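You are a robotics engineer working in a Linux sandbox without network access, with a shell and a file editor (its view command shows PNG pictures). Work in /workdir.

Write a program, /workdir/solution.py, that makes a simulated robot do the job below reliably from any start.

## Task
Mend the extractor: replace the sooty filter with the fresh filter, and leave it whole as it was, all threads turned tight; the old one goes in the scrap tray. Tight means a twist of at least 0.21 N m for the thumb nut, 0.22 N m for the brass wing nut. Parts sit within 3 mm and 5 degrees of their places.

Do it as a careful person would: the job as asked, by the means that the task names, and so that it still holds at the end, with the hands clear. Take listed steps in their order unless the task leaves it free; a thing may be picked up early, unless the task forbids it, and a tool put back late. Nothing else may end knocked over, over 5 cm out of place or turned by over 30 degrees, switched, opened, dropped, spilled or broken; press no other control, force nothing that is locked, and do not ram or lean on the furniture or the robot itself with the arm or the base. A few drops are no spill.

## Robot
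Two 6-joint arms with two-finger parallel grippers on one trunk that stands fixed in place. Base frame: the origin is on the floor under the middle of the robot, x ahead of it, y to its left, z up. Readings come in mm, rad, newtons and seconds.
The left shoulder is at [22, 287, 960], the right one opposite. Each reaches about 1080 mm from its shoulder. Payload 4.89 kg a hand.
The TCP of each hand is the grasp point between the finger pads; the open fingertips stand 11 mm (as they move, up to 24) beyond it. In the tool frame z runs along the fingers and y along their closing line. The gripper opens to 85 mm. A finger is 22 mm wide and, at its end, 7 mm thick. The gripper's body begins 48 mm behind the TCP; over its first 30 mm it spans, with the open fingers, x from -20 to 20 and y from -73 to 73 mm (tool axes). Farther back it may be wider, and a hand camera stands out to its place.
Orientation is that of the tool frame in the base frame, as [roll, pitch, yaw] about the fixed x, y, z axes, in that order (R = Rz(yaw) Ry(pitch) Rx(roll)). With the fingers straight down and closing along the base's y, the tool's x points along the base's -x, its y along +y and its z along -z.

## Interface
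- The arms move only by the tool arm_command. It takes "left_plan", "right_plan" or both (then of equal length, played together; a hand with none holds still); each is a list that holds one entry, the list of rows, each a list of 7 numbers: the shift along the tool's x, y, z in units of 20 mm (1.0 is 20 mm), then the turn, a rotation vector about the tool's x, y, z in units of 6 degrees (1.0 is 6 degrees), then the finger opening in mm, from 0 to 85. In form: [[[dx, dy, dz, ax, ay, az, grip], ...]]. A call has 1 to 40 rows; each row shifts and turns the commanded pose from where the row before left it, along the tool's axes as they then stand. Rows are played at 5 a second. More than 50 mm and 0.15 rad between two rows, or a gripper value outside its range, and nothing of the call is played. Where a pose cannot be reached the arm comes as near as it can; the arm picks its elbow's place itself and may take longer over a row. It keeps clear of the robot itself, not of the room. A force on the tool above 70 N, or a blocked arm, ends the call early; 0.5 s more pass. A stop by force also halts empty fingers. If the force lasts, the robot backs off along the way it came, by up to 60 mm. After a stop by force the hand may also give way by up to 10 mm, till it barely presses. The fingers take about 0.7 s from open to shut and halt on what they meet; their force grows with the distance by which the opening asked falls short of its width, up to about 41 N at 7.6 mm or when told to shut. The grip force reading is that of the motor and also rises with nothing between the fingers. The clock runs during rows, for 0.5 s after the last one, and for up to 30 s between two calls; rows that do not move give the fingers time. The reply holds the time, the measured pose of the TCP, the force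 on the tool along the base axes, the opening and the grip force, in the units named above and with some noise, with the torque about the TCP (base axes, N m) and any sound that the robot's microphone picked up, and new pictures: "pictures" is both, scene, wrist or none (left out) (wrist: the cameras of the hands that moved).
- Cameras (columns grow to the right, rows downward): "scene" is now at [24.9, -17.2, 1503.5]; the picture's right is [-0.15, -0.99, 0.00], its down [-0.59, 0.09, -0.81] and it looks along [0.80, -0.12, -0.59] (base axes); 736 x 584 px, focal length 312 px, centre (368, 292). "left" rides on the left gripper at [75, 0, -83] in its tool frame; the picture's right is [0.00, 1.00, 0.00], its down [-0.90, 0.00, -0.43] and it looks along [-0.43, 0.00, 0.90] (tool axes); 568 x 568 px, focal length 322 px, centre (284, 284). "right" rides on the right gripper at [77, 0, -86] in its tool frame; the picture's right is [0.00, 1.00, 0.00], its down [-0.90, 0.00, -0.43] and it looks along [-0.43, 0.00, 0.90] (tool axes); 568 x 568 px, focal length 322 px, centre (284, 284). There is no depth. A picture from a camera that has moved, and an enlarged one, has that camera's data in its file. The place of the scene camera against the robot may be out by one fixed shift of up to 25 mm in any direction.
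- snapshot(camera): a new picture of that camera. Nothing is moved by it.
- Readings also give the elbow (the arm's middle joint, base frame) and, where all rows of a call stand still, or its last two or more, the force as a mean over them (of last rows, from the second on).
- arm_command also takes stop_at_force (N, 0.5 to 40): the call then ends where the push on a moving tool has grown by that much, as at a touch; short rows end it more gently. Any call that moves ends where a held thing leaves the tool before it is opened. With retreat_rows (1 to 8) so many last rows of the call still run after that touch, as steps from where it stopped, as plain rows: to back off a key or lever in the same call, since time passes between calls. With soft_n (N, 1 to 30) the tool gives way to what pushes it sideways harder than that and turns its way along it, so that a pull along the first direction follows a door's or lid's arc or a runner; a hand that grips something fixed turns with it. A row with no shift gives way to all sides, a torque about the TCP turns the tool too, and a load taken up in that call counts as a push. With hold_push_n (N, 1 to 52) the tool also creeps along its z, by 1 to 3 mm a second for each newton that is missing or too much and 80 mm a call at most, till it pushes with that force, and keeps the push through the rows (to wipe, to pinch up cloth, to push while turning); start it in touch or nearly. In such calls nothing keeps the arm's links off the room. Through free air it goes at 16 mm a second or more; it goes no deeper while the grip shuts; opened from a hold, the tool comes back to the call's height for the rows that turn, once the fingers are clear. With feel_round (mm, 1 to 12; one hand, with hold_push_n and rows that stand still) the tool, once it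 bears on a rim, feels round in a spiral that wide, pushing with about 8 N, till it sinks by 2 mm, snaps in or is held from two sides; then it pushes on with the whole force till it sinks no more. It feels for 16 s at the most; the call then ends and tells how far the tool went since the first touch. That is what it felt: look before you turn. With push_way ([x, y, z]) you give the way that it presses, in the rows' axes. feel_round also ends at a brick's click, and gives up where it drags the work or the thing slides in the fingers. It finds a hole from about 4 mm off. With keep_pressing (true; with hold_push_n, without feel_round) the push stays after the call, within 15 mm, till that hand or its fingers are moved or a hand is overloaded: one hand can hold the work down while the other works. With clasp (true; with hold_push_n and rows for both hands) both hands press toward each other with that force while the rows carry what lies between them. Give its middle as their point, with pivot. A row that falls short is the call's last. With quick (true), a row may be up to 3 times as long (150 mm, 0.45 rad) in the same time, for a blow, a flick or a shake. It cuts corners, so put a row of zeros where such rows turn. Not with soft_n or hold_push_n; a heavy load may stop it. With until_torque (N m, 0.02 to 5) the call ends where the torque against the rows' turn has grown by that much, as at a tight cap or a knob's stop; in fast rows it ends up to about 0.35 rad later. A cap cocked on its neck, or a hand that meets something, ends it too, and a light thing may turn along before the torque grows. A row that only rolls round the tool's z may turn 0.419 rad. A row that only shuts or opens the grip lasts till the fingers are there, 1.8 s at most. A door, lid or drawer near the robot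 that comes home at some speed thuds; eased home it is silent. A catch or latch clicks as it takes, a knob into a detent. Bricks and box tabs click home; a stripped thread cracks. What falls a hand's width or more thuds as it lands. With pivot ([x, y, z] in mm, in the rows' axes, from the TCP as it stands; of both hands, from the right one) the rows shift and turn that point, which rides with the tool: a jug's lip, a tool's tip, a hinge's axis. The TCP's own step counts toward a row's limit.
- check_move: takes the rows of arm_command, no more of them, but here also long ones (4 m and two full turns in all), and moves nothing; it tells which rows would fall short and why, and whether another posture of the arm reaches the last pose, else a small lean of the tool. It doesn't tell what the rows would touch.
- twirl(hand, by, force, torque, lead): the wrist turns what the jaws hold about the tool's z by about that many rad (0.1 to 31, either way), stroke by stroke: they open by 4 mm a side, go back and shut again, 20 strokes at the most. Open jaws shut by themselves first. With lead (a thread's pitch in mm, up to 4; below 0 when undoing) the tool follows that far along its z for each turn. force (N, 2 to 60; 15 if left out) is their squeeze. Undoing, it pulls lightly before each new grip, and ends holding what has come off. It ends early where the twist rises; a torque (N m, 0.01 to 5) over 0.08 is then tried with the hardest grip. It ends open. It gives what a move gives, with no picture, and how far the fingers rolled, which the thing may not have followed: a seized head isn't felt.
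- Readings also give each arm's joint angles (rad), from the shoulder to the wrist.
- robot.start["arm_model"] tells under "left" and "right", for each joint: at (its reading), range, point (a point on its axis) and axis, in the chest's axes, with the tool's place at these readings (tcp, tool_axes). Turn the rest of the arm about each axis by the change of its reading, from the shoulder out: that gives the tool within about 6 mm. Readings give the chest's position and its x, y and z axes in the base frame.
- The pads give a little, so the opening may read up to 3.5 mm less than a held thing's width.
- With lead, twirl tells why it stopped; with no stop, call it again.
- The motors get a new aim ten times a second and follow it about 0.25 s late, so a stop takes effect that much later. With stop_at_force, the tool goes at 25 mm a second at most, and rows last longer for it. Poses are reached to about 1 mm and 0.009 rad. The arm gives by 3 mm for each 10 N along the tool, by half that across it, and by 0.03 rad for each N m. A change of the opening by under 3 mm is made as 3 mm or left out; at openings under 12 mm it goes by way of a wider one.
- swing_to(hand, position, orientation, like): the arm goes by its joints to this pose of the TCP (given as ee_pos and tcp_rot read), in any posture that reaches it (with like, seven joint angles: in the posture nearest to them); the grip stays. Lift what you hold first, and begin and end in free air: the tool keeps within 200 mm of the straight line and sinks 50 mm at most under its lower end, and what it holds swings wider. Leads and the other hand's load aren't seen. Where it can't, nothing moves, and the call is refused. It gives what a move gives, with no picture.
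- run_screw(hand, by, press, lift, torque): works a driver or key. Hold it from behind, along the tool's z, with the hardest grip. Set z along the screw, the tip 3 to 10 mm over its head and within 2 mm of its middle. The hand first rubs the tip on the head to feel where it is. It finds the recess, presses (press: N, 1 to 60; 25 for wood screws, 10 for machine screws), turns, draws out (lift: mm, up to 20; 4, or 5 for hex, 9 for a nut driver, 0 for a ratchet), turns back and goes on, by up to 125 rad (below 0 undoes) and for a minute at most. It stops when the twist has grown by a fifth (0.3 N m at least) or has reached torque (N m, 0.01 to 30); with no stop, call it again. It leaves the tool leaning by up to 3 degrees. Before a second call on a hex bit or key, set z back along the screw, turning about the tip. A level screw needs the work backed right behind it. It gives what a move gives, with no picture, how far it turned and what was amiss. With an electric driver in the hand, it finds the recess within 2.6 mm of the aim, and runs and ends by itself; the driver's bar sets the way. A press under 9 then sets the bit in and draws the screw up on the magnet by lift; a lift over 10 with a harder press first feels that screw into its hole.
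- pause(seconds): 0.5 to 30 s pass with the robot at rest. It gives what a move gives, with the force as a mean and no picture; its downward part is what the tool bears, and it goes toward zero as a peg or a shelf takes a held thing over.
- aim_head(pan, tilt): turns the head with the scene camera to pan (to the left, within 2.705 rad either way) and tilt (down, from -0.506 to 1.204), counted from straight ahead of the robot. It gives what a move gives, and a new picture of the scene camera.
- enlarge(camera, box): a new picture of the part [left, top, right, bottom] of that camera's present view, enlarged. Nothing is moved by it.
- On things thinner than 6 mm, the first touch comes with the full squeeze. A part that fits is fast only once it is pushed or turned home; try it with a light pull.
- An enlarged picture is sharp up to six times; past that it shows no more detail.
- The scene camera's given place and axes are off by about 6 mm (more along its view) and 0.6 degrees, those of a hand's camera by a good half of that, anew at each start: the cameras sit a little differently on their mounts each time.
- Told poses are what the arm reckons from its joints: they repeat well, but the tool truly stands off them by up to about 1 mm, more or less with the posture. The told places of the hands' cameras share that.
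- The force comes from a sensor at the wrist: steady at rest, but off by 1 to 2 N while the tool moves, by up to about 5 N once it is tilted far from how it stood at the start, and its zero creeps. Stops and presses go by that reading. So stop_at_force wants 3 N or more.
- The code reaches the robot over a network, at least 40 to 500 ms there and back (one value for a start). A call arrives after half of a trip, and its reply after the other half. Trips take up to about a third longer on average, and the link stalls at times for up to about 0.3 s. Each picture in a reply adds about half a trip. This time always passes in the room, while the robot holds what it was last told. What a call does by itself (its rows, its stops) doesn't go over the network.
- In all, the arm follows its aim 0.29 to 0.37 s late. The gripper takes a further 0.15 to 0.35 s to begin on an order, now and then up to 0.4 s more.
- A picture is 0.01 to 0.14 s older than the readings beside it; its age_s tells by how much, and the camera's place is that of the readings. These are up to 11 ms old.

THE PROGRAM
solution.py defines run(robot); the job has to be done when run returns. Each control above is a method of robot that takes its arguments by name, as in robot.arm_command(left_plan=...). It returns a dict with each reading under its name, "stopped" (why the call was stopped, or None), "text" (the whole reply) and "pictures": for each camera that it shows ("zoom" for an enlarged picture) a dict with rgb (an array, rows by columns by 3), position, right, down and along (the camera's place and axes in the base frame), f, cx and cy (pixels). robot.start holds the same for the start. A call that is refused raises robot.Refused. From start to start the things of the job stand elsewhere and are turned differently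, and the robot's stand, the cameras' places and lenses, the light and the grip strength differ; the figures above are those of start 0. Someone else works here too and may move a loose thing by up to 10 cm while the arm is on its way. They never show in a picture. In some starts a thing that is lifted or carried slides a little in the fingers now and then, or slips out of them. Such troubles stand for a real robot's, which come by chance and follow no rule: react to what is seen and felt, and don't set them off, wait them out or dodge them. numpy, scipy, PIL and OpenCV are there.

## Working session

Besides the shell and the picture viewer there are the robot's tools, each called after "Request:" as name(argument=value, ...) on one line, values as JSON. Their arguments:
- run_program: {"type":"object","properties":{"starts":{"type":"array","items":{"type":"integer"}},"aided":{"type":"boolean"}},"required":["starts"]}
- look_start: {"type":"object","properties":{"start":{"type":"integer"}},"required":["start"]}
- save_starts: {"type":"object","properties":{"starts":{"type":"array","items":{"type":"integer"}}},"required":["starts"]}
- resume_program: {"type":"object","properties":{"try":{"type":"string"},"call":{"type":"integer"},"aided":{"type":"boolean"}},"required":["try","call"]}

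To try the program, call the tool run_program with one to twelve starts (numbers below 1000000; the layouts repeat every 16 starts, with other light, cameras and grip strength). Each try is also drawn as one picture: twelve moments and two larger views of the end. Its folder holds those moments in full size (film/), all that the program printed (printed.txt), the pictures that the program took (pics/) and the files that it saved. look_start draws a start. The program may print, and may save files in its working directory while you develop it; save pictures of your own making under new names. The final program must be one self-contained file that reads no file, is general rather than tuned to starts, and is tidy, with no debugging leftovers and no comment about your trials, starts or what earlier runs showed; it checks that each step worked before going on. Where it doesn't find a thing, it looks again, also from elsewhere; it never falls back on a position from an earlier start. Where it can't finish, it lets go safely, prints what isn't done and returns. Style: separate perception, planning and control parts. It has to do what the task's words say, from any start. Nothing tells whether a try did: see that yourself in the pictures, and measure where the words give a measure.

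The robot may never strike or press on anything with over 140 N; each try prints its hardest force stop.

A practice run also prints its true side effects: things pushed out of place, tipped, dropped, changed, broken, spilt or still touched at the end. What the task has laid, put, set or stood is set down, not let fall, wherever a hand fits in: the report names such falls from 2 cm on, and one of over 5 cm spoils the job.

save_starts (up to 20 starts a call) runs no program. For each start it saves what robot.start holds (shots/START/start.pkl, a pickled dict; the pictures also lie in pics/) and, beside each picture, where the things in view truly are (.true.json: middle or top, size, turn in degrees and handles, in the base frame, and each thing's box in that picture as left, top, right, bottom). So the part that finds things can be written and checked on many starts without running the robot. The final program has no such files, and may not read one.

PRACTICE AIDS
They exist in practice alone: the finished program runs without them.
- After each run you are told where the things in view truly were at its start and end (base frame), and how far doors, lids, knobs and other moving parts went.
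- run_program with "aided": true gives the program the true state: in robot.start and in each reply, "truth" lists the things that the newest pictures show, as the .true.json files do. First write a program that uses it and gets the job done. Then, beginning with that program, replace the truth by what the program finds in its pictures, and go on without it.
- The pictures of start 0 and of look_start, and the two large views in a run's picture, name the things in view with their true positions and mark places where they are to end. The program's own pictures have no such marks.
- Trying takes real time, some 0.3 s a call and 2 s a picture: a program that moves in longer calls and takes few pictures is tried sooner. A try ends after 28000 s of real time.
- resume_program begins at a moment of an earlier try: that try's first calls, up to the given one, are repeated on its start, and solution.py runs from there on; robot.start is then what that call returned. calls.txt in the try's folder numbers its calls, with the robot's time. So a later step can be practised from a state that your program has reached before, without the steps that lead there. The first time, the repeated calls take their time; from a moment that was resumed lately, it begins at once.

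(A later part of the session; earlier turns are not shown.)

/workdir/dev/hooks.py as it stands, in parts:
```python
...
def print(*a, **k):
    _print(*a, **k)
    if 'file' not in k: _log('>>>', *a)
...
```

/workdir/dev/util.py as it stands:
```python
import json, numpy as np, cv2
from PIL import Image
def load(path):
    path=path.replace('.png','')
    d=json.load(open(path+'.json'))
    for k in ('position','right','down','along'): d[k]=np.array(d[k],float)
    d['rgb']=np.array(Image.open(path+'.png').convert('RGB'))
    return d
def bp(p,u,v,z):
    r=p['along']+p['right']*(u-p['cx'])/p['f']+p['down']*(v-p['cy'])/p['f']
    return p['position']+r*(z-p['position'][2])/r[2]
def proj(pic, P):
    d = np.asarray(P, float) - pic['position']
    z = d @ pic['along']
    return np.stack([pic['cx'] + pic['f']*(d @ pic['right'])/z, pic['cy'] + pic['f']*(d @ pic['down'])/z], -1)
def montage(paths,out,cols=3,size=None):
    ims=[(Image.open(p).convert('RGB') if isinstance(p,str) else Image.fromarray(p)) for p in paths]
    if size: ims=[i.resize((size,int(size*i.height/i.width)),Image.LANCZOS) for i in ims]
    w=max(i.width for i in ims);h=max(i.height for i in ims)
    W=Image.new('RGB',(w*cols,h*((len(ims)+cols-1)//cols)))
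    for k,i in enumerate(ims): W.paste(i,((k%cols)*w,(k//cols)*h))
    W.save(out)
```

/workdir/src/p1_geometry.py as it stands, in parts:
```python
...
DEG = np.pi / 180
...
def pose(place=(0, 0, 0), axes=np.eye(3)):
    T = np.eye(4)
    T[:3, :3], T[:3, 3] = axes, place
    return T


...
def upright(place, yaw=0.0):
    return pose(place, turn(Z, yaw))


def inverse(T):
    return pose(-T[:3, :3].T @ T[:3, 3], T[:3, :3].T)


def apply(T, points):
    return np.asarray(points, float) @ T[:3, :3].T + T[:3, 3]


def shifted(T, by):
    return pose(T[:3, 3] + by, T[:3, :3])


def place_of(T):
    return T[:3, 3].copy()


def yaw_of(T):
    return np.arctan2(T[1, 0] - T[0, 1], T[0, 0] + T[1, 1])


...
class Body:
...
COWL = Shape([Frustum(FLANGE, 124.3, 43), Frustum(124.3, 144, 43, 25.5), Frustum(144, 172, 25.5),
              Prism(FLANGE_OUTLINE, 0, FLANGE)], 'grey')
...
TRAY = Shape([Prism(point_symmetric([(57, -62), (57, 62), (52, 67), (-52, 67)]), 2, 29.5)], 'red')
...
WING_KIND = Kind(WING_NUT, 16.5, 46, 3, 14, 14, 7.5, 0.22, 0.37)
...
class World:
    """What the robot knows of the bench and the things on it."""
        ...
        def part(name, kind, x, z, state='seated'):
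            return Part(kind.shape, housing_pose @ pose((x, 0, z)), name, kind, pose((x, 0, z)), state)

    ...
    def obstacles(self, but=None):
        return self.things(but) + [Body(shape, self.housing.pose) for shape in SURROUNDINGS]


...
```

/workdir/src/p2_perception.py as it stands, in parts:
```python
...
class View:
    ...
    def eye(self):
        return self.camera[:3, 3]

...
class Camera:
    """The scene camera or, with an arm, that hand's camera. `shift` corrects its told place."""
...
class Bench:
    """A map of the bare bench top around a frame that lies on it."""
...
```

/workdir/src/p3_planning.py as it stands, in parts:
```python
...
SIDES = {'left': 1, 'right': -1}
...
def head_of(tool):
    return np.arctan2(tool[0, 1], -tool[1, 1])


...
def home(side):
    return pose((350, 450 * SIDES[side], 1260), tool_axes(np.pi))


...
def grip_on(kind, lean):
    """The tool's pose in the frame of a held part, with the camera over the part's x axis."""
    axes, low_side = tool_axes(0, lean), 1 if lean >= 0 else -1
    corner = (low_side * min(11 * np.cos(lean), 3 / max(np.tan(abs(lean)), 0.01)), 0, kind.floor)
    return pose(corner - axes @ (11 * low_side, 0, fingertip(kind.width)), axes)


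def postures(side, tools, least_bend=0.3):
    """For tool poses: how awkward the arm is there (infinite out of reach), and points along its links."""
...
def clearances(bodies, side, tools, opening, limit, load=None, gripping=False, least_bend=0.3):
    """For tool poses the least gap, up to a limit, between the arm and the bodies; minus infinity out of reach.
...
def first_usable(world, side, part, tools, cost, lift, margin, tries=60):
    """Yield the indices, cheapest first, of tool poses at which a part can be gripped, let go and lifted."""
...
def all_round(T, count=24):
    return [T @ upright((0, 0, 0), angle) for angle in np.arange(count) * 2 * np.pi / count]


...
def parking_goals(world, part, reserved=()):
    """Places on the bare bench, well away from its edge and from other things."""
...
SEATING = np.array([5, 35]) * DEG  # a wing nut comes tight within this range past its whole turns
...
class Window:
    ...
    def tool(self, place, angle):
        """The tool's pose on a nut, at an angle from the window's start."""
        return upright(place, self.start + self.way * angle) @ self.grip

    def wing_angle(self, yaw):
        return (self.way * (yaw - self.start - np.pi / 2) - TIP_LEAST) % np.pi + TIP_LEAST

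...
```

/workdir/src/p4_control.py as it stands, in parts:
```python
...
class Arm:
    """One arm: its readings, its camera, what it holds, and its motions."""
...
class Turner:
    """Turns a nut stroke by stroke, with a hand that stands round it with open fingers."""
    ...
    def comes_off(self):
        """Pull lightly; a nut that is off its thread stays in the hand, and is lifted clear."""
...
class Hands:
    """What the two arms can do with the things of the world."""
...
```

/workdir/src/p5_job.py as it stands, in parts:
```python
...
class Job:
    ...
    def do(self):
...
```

```bash
cd /workdir/dev; cat > mock.py <<'E'
import lib
from lib import *
import time, sys
C={0:(698,-38),5:(698,-38),6:(698,-38),8:(698,-38),12:(698,-38),1:(698,33),15:(698,33),2:(627,33),9:(627,33),3:(769,33),4:(769,33),11:(769,33),7:(769,104),10:(663,-2),13:(627,-38),14:(733,68)}
F=[(37,-163),(75,-154),(62,-204),(166,-104),(64,-190),(-47,-177),(73,-153),(87,-125),(176,-196),(182,10),(-1,-124),(186,-88),(198,-7),(178,-78),(205,66),(20,-163)]
out=[]
def tl(T): return 'h%.0f l%.0f'%(head_of(T)/DEG%360,np.degrees(np.arcsin(-T[2,0])))
def init(s,robot,side):
    s.side=side; s.opening=s.last_opening=85; s.part=s.load=None; s.pose=s.aim=home(side); s.width=85; s.camera=type('c',(),{'arm':s})()
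def play(s,poses,opening=None,**k):
    s.opening=s.opening if opening is None else opening; s.last_opening=s.opening or s.last_opening
    bad=~np.isfinite(postures(s.side,np.array(poses),0.1)[0])
    if bad.any(): out.append('[UNREACH %s]'%sys._getframe(1).f_code.co_name)
    s.pose=s.aim=poses[-1]; s.width=s.opening or cur[0].kind.width
Arm.__init__=init; Arm.play=play
def lower(s,tool,catch,depth):
    h=0 if depth==7 else s.part.kind.lead
    s.play([shifted(tool,h*Z)]); return h
Arm.lower=lower
lib.look_at=lambda cam,body,others,radius=10: body.pose
lib.look_at_load=lambda cam,load: load.pose
Camera.__init__=lambda s,*a: None
def undo(s):
    s.nut.pose=shifted(s.nut.pose,7.5*Z); s.nut.raised=7.5; s.angle=s.window.width
    s.expected_yaw=s.window.start+s.angle+10*DEG
    s.arm.play([s.tool(s.angle)],0); s.comes_off(); out.append('U(%s W%.0f %s)'%(s.arm.side[0],s.window.width/DEG,tl(s.arm.pose).split()[1]))
def do_up(s):
    s.nut.pose=shifted(s.nut.pose,-7.5*Z); s.nut.raised=0; s.angle=s.window.width*float(sys.argv[2]) if len(sys.argv)>2 else s.window.width
    y=yaw_of(s.nut.pose)
    s.arm.play([s.tool(s.angle)],0); out.append('T(%s W%.0f %s a%.0f hold%.0f)'%(s.arm.side[0],s.window.width/DEG,tl(s.arm.pose).split()[1],s.window.wing_angle(y)/DEG,min(map(s.window.hold,y-SEATING))/DEG))
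Turner.undo=undo; Turner.do_up=do_up
cur=[None]
_rel=Hands.release
def rel(s,arm,state,T):
    out.append('%s %s %s'%(arm.side[0],tl(arm.pose),apply(inverse(s.world.housing.pose),place_of(T))[:2].round().astype(int) if state=='loose' else '')); _rel(s,arm,state,T)
Hands.release=rel
lib.print=lambda *a: out.append('<<%s>>'%a[0]) if 'tight' not in a[0] and 'replaced' not in a[0] else None
def bench(frame,f,ta):
    B=Bench.__new__(Bench); B.frame=frame
    xs,ys=np.meshgrid(*[np.arange(-500,500,4.)+2]*2)
    top=((xs>-305)&(xs<370)&(ys>-262)&(ys<-80))|((xs>150)&(xs<280)&(ys>-100)&(ys<-20))
    for t in np.linspace(0,1,8): top&=np.hypot(xs-f[0]-t*90,ys-f[1]-t*70)>40
    B.rooms=cv2.distanceTransform(top.astype(np.uint8),cv2.DIST_L2,5)*4
    return B
def run_one(L,f=None):
    out.clear(); t=time.time()
    job=Job(type('r',(),{'Refused':KeyError})())
    def survey():
        w=job.world=job.hands.world=World(upright((*C[L],900),-45*DEG)); fr=w.housing.pose
        w.tray=Body(TRAY,fr@pose((-182 if L==5 else -215,0,0))); w.bench=bench(fr,F[L],0)
        w.new_filter.pose=fr@pose((*(f or F[L]),0)); w.new_filter.state='loose'
        job.reserved=[Body(COWL,parking_goals(w,w.cowl).poses[0])]
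    job.survey=survey
    ins=job.insist
    def insist(step,part):
        cur[0]=part; out.append('|'+step.__name__[0]+':'+part.name[:3]); ins(step,part)
    job.insist=insist
    job.do()
    print(L,C[L],' '.join(out),'%.0fs'%(time.time()-t),flush=True)
if __name__=='__main__':
    for L in eval(sys.argv[1]): run_one(L)
E
(OMP_NUM_THREADS=1 python mock.py "[0,7,14,9,5,10,12,8]" > /tmp/a.txt 2>&1 &); OMP_NUM_THREADS=1 python mock.py "[3,13,1,11,2,4,15,6]" > /tmp/b.txt 2>&1; sleep 20; cat /tmp/a.txt /tmp/b.txt
```

```text
0 (698, -38) |p:rig U(r W104 l15) r h215 l15 [-120 -160] |p:lef U(l W114 l15) l h155 l15 [-220 -160] |p:cow r h195 l22 [ 240 -180] |p:thu U(r W180 l-0) r h215 l-0 [-180 -200] |p:lid r h195 l-0 [ -60 -200] |s:soo r h210 l8 [-215    0] |f:fre r h195 l-0  |f:lid r h195 l-0  |f:thu r h195 l-0  |t:thu T(r W180 l-0 a-10 hold37) |f:cow r h195 l8  |f:lef l h180 l15  |t:lef T(l W114 l15 a102 hold39) |f:rig <<Trying again: the right hand has no clear way.>> <<Trying again: the right hand has no clear way.>> <<Trying again: the right hand has no clear way.>> <<Trying again: the right hand has no clear way.>> <<Trying again: the right hand has no clear way.>> r h195 l15 [ -80 -160] 26s
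7 (769, 104) |p:rig U(r W60 l-63) r h95 l-63 [ 220 -200] |p:lef U(l W114 l15) l h155 l15 [   0 -200] |p:cow l h165 l22 [-180 -180] |p:thu U(l W180 l-0) l h155 l-0 [ -20 -140] |p:lid l h195 l8 [ 140 -200] |s:soo l h180 l15 [-215    0] |f:fre l h165 l8  |f:lid l h165 l8  |f:thu l h165 l-0  |t:thu T(l W180 l-0 a-14 hold41) |f:cow l h165 l15  |f:lef l h180 l15  |t:lef T(l W114 l15 a102 hold39) |f:rig r h195 l-0 [ -20 -160] <<Trying again: no hand could take the right wing nut straight to its place.>> r h225 l-0 [-140 -160] <<Trying again: no hand could take the right wing nut straight to its place.>> r h195 l-0 [ -20 -160] <<Trying again: no hand could take the right wing nut straight to its place.>> r h225 l-0 [-140 -160] <<Trying again: no hand could take the right wing nut straight to its place.>> r h195 l-0 [ -20 -160] <<Trying again: no hand could take the right wing nut straight to its place.>> r h225 l-0 [-140 -160] 16s
14 (733, 68) |p:rig U(r W68 l-63) <<Trying again: the right hand has no clear way.>> <<Trying again: the right hand has no clear way.>> <<Trying again: the right hand has no clear way.>> <<Trying again: the right hand has no clear way.>> <<Trying again: the right hand has no clear way.>> r h125 l-63 [  40 -160] 4s
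9 (627, 33) |p:rig U(r W110 l15) r h185 l15 [ 140 -160] |p:lef U(l W114 l15) l h155 l15 [-240 -140] |p:cow l h150 l8 [ -60 -180] |p:thu U(r W180 l-0) r h185 l-0 [ 240 -160] |p:lid r h180 l-0 [ 300 -200] |s:soo l h165 l-0 [-215    0] |f:fre r h210 l-0  |f:lid r h210 l-0  |f:thu r h210 l-0  |t:thu T(r W180 l-0 a163 hold44) |f:cow l h150 l-0  |f:lef l h180 l15  |t:lef T(l W114 l15 a102 hold39) |f:rig <<Trying again: the right hand has no clear way.>> <<Trying again: the right hand has no clear way.>> <<Trying again: the right hand has no clear way.>> <<Trying again: the right hand has no clear way.>> <<Trying again: the right hand has no clear way.>> r h195 l15 [  60 -160] 29s
5 (698, -38) |p:rig U(r W104 l15) r h215 l15 [-200 -160] |p:lef U(l W114 l15) l h155 l15 [ 100 -200] |p:cow r h150 l22 [ 260 -160] |p:thu U(r W180 l-0) r h185 l-0 [ 160 -180] |p:lid r h195 l-0 [-140 -200] |s:soo r h210 l8 [-182    0] |f:fre r h195 l-0  |f:lid r h195 l-0  |f:thu r h195 l-0  |t:thu T(r W180 l-0 a5 hold25) |f:cow r h210 l8  |f:lef r h180 l15  |t:lef T(l W114 l15 a102 hold39) |f:rig <<Trying again: the right hand has no clear way.>> <<Trying again: the right hand has no clear way.>> <<Trying again: the right hand has no clear way.>> <<Trying again: the right hand has no clear way.>> <<Trying again: the right hand has no clear way.>> r h195 l15 [ 140 -160] 23s
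10 (663, -2) |p:rig U(r W106 l15) r h215 l15 [-160 -160] |p:lef U(l W114 l15) l h155 l15 [ 100 -200] |p:cow r h165 l15 [ 260 -160] |p:thu U(r W180 l-0) r h215 l-0 [-240 -180] |p:lid r h210 l-0 [ -80 -200] |s:soo l h165 l8 [-215    0] |f:fre l h150 l-0  |f:lid r h210 l-0  |f:thu r h210 l-0  |t:thu T(r W180 l-0 a-6 hold33) |f:cow r h225 l8  |f:lef r h180 l15  |t:lef T(l W114 l15 a102 hold39) |f:rig <<Trying again: the right hand has no clear way.>> <<Trying again: the right hand has no clear way.>> <<Trying again: the right hand has no clear way.>> <<Trying again: the right hand has no clear way.>> <<Trying again: the right hand has no clear way.>> r h195 l15 [  80 -200] 26s
12 (698, -38) |p:rig U(r W104 l15) r h185 l15 [ 140 -160] |p:lef U(l W114 l15) l h155 l15 [-240 -140] |p:cow r h195 l22 [ -60 -180] |p:thu U(r W180 l-0) r h185 l-0 [ 240 -160] |p:lid r h225 l-0 [-220 -200] |s:soo r h210 l8 [-215    0] |f:fre r h195 l-0  |f:lid r h195 l-0  |f:thu r h195 l-0  |t:thu T(r W180 l-0 a-10 hold37) |f:cow r h195 l8  |f:lef l h180 l15  |t:lef T(l W114 l15 a102 hold39) |f:rig r h330 l15  |t:rig T(r W104 l15 a122 hold9) 14s
8 (698, -38) |p:rig U(r W104 l15) r h185 l15 [  40 -140] |p:lef U(l W114 l15) l h125 l15 [  20 -200] |p:cow r h195 l22 [-160 -180] |p:thu U(r W180 l-0) r h185 l-0 [ 320 -200] |p:lid <<Trying again: there is no room on the bench for the lid.>> <<Trying again: there is no room on the bench for the lid.>> <<Trying again: there is no room on the bench for the lid.>> <<Trying again: there is no room on the bench for the lid.>> <<Trying again: there is no room on the bench for the lid.>> 3s
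3 (769, 33) |p:rig U(r W62 l-63) r h125 l-63 [  60 -200] |p:lef U(l W114 l15) l h155 l15 [  20 -140] |p:cow l h165 l30 [-160 -180] |p:thu U(l W180 l8) l h155 l8 [   0 -200] |p:lid l h135 l15 [ 140 -200] |s:soo l h165 l15 [-215    0] |f:fre r h210 l15  |f:lid r h210 l8  |f:thu r h210 l8  |t:thu T(l W180 l8 a156 hold51) [UNREACH follow] |f:cow l h150 l22  |f:lef l h180 l15  |t:lef T(l W114 l15 a102 hold39) |f:rig l h165 l8 [ -60 -160] <<Trying again: no hand could take the right wing nut straight to its place.>> l h135 l-0 [  40 -200] <<Trying again: no hand could take the right wing nut straight to its place.>> l h165 l-0 [ -80 -160] <<Trying again: no hand could take the right wing nut straight to its place.>> l h135 l-0 [  40 -160] <<Trying again: no hand could take the right wing nut straight to its place.>> l h165 l8 [ -80 -160] <<Trying again: no hand could take the right wing nut straight to its place.>> l h135 l-0 [  40 -160] 24s
13 (627, -38) |p:rig U(r W114 l-30) r h185 l-30 [  80 -200] |p:lef U(l W114 l15) l h155 l15 [  40 -140] |p:cow r h210 l8 [-140 -180] |p:thu U(l W180 l-0) l h125 l-0 [  20 -200] |p:lid r h180 l-0 [ 280 -180] |s:soo r h225 l-0 [-215    0] |f:fre r h210 l-0  |f:lid r h210 l-0  |f:thu l h150 l-0  |t:thu T(l W180 l-0 a2 hold25) |f:cow r h210 l-0  |f:lef l h180 l15  |t:lef T(l W114 l15 a102 hold39) |f:rig <<Trying again: the right hand has no clear way.>> <<Trying again: the right hand has no clear way.>> <<Trying again: the right hand has no clear way.>> <<Trying again: the right hand has no clear way.>> <<Trying again: the right hand has no clear way.>> r h195 l15 [   0 -160] 31s
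1 (698, 33) |p:rig U(r W92 l15) r h185 l15 [ 220 -180] |p:lef U(l W114 l15) l h155 l15 [ -40 -140] |p:cow l h165 l22 [-180 -180] |p:thu U(l W180 l-0) l h155 l-0 [ -20 -200] |p:lid r h180 l8 [ 300 -180] |s:soo l h165 l8 [-215    0] |f:fre l h165 l-0  |f:lid r h210 l-0  |f:thu r h210 l-0  |t:thu T(l W180 l-0 a160 hold47) |f:cow l h150 l15  |f:lef l h180 l15  |t:lef T(l W114 l15 a102 hold39) |f:rig <<Trying again: the right hand has no clear way.>> <<Trying again: the right hand has no clear way.>> <<Trying again: the right hand has no clear way.>> <<Trying again: the right hand has no clear way.>> <<Trying again: the right hand has no clear way.>> r h195 l30 [ -40 -160] 31s
11 (769, 33) |p:rig U(r W62 l-63) r h125 l-63 [ 100 -200] |p:lef U(l W114 l15) l h155 l15 [  60 -140] |p:cow l h165 l30 [-120 -180] |p:thu U(l W180 l8) l h155 l8 [  40 -200] |p:lid r h180 l15 [ 280 -180] |s:soo l h165 l15 [-215    0] |f:fre r h210 l15  |f:lid r h210 l8  |f:thu r h210 l8  |t:thu T(l W180 l8 a156 hold51) [UNREACH follow] |f:cow l h150 l22  |f:lef l h180 l15  |t:lef T(l W114 l15 a102 hold39) |f:rig r h195 l-0 [ -20 -160] <<Trying again: no hand could take the right wing nut straight to its place.>> r h195 l-0 [ 100 -160] <<Trying again: no hand could take the right wing nut straight to its place.>> r h195 l-0 [ -20 -160] <<Trying again: no hand could take the right wing nut straight to its place.>> r h195 l-0 [ 100 -160] <<Trying again: no hand could take the right wing nut straight to its place.>> r h195 l-0 [ -20 -160] <<Trying again: no hand could take the right wing nut straight to its place.>> r h195 l-0 [ 100 -160] 23s
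2 (627, 33) |p:rig U(r W110 l15) r h185 l15 [ 280 -140] |p:lef U(l W114 l15) l h155 l15 [ -20 -140] |p:cow l h150 l8 [-180 -180] |p:thu U(r W180 l-0) r h185 l-0 [220 -80] |p:lid r h180 l-0 [ 220 -200] |s:soo l h165 l-0 [-215    0] |f:fre r h210 l-0  |f:lid r h210 l-0  |f:thu r h210 l-0  |t:thu T(r W180 l-0 a-2 hold29) |f:cow l h150 l-0  |f:lef l h180 l15  |t:lef T(l W114 l15 a102 hold39) |f:rig <<Trying again: the right hand has no clear way.>> <<Trying again: the right hand has no clear way.>> <<Trying again: the right hand has no clear way.>> <<Trying again: the right hand has no clear way.>> <<Trying again: the right hand has no clear way.>> r h195 l15 [ -40 -160] 26s
4 (769, 33) |p:rig U(r W58 l-55) r h95 l-55 [ 240 -200] |p:lef U(l W114 l15) l h155 l15 [ -40 -140] |p:cow l h165 l30 [-180 -180] |p:thu U(l W180 l8) l h185 l8 [ -40 -200] |p:lid r h180 l15 [ 300 -140] |s:soo l h165 l15 [-215    0] |f:fre l h165 l8  |f:lid r h210 l8  |f:thu r h210 l8  |t:thu T(l W180 l8 a126 hold81) [UNREACH follow] |f:cow l h150 l22  |f:lef l h180 l15  |t:lef T(l W114 l15 a102 hold39) |f:rig r h195 l-0 [ -60 -160] <<Trying again: no hand could take the right wing nut straight to its place.>> r h225 l-0 [-180 -160] <<Trying again: no hand could take the right wing nut straight to its place.>> r h195 l-0 [ -60 -160] <<Trying again: no hand could take the right wing nut straight to its place.>> r h225 l-0 [-180 -160] <<Trying again: no hand could take the right wing nut straight to its place.>> r h195 l-0 [ -60 -160] <<Trying again: no hand could take the right wing nut straight to its place.>> r h225 l-0 [-180 -160] 19s
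15 (698, 33) |p:rig U(r W92 l15) r h215 l15 [-140 -160] |p:lef U(l W114 l15) l h155 l15 [-240 -160] |p:cow r h165 l22 [ 260 -160] |p:thu U(l W180 l-0) l h155 l-0 [-200 -200] |p:lid l h135 l-0 [ -80 -200] |s:soo l h165 l8 [-215    0] |f:fre l h165 l-0  |f:lid r h210 l-0  |f:thu l h165 l-0  |t:thu T(l W180 l-0 a160 hold47) |f:cow r h225 l15  |f:lef l h180 l15  |t:lef T(l W114 l15 a102 hold39) |f:rig r h75 l-42  |t:rig T(r W92 l15 a5 hold-5) 12s
6 (698, -38) |p:rig U(r W104 l15) r h185 l15 [ 220 -180] |p:lef U(l W114 l15) l h155 l15 [ -40 -140] |p:cow r h195 l22 [-180 -180] |p:thu U(r W180 l-0) r h185 l-0 [ 300 -180] |p:lid r h195 l-0 [ -20 -200] |s:soo r h210 l8 [-215    0] |f:fre r h195 l-0  |f:lid r h195 l-0  |f:thu r h195 l-0  |t:thu T(r W180 l-0 a-10 hold37) |f:cow r h210 l8  |f:lef l h180 l15  |t:lef T(l W114 l15 a102 hold39) |f:rig r h330 l15  |t:rig T(r W104 l15 a122 hold9) 10s
```

```bash
cd /workdir/dev; cat > t13.py <<'E'
from lib import *
for c in [(698,-38),(698,33),(733,68),(769,33),(769,104)]:
    w=World(upright((*c,900),-45*DEG)); nut=w.wing_nuts[0]; bodies=w.obstacles(but=nut); seat=place_of(nut.pose)
    print(c,'  heading 0..360 step 4; # window, P also put-on')
    for side in SIDES:
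      for lean in np.array([-70,-63,-55,-42,-30,-20,0,8,15,22,30,40])*DEG:
        tools=np.array(all_round(pose(seat),90))@grip_on(WING_KIND,lean)
        u=np.isfinite(postures(side,tools+(pose(11.5*Z)-np.eye(4)),0.22)[0])
        for op in(46,16): 
            if u.any(): u[u]=clearances(bodies,side,tools[u],op,3,gripping=True,least_bend=0.22)>=3
        if not u.any(): continue
        P={k for k,_ in first_usable(w,side,nut,tools+(pose(2*Z)-np.eye(4)),np.where(u,0,np.inf),28,4,90)}
        print(side[0],'%3.0f'%(lean/DEG),''.join('P' if k in P else '#' if u[k] else '|' if k%15==0 else '.' for k in range(90)))
E
OMP_NUM_THREADS=1 python t13.py
```

```text
(698, -38)   heading 0..360 step 4; # window, P also put-on
l -70 |...........P#.|..............|..............|..............|..............|..............
r -70 |...........PPPPPPPPPPPPPPPPPP##.............|..............|..............|..............
r -63 |............PPPPPPPPPPPPPPPPPP#.............|..............|..............|..............
r -55 |.............PPPPPPPPPPPPPPPPP##............|..............|..............|..............
r -42 |..............|PPPPPPPPPPPPPPPPP##..........|..............|..............|..............
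r -30 |..............|..PPPPPPPPPPPPPPPPP###.......|..............|..............|..............
r -20 |..............|...#PPPP......|..............#..............|..............|..............
r   8 P..............|..............|..............|..............|.....#P#......|..............
r  15 #..............|..............|..............|..............|....PPPPPPPPPPPPPPPPPPPPPP###
r  22 |..............|..............|..............|..............|...PPPPPPPPPPPPPPPPPP######..
r  30 |..............|..............|..............|..............|..PPPPPPPPPPPPPPPPP###.......
r  40 |..............|..............|..............|..............|PPPPPPPPPPPPPPPPP###.........
(698, 33)   heading 0..360 step 4; # window, P also put-on
l -70 |...........PPP#..............|..............|..............|..............|..............
l -63 |............PP##.............|..............|..............|..............|..............
l -55 |..............##.............|..............|..............|..............|..............
l -30 |..............|..#...........|..............|..............|..............|..............
l -20 |..............|...#..........|..............|..............|..............|..............
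l   8 ##.............|..............|..............|..............|.....###......|..............
l  15 |..............|..............|..............|..............|....##........|..............
l  22 |..............|..............|..............|..............|...#..........|..............
l  30 |..............|..............|..............|..............|..#...........|..............
r -70 |...........PPPPPPPPPPPPPPPPPP#..............|..............|..............|..............
r -63 |............PPPPPPPPPPPPPPPPPP#.............|..............|..............|..............
r -55 |.............PPPPPPPPPPPPPPPPP##............|..............|..............|..............
r -42 |..............|PPPPPPPPPPPPPPPP##...........|..............|..............|..............
r -30 |..............|..PPPPPPPPPPPPPPP###.........|..............|..............|..............
r -20 |..............|...#PPPP......|..............|..............|..............|..............
r   8 ##.............|..............|..............|..............|.....#P#......|..............
r  15 |..............|..............|..............|..............|....PPPPPPPPPPPPPPPP#######..
r  22 |..............|..............|..............|..............|...PPPPPPPPPPPPPPP####.......
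r  30 |..............|..............|..............|..............|..PPPPPPPPPPPPPPP###.........
r  40 |..............|..............|..............|..............|PPPPPPPPPPPPPPPP##...........
(733, 68)   heading 0..360 step 4; # window, P also put-on
l -70 |...........PPPP#.............|..............|..............|..............|..............
l -63 |............PPP#.............|..............|..............|..............|..............
l -55 |..............|#.............|..............|..............|..............|..............
l   8 |..............|..............|..............|..............|.....###......|..............
r -70 |...........PPPPPPPPPPPPPPPPP#|..............|..............|..............|..............
r -63 |............PPPPPPPPPPPPPPPP#|..............|..............|..............|..............
r -55 |.............PPPPPPPPPPPPPPP#|..............|..............|..............|..............
r -42 |..............|PPPPPPPPPPPPPP#..............|..............|..............|..............
r -30 |..............|..PPPPPPPPPPPP##.............|..............|..............|..............
r -20 |..............|...#PPPP......|..............|..............|..............|..............
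r   8 |..............|..............|..............|..............|.....#P#......|..............
r  15 |..............|..............|..............|..............|....PPPPPPPPP####............
r  22 |..............|..............|..............|..............|...PPPPPPPPPP###.............
r  30 |..............|..............|..............|..............|..PPPPPPPPPPPP##.............
r  40 |..............|..............|..............|..............|PPPPPPPPPPPPPP#..............
(769, 33)   heading 0..360 step 4; # window, P also put-on
l -70 |...........PP#|..............|..............|..............|..............|..............
l -63 |............P#|..............|..............|..............|..............|..............
r -70 |...........PPPPPPPPPPPPPPP#..|..............|..............|..............|..............
r -63 |............PPPPPPPPPPPPPPP#.|..............|..............|..............|..............
r -55 |.............PPPPPPPPPPPPPP#.|..............|..............|..............|..............
r -42 |..............|PPPPPPPPPPPP#.|..............|..............|..............|..............
r -30 |..............|..PPPPPPPPPP#.|..............|..............|..............|..............
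r -20 |..............|...#PPPP......|..............|..............|..............|..............
r   8 |..............|..............|..............|..............|.....#P#......|..............
r  15 |..............|..............|..............|..............|....PPPPPP####|..............
r  22 |..............|..............|..............|..............|...PPPPPPPP##.|..............
r  30 |..............|..............|..............|..............|..PPPPPPPPPP#.|..............
r  40 |..............|..............|..............|..............|PPPPPPPPPPPP#.|..............
(769, 104)   heading 0..360 step 4; # window, P also put-on
l -70 |...........PPPP#.............|..............|..............|..............|..............
l -63 |............PPP#.............|..............|..............|..............|..............
r -70 |...........PPPPPPPPPPPPPPP#..|..............|..............|..............|..............
r -63 |............PPPPPPPPPPPPPPP..|..............|..............|..............|..............
r -55 |.............PPPPPPPPPPPPPP..|..............|..............|..............|..............
r -42 |..............|PPPPPPPPPPP#..|..............|..............|..............|..............
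r -30 |..............|..PPPPPPPP#...|..............|..............|..............|..............
r -20 |..............|...#PPPP......|..............|..............|..............|..............
r  15 |..............|..............|..............|..............|....P###......|..............
r  22 |..............|..............|..............|..............|...PPPPP##....|..............
r  30 |..............|..............|..............|..............|..PPPPPPPP#...|..............
r  40 |..............|..............|..............|..............|PPPPPPPPPPP#..|..............
```

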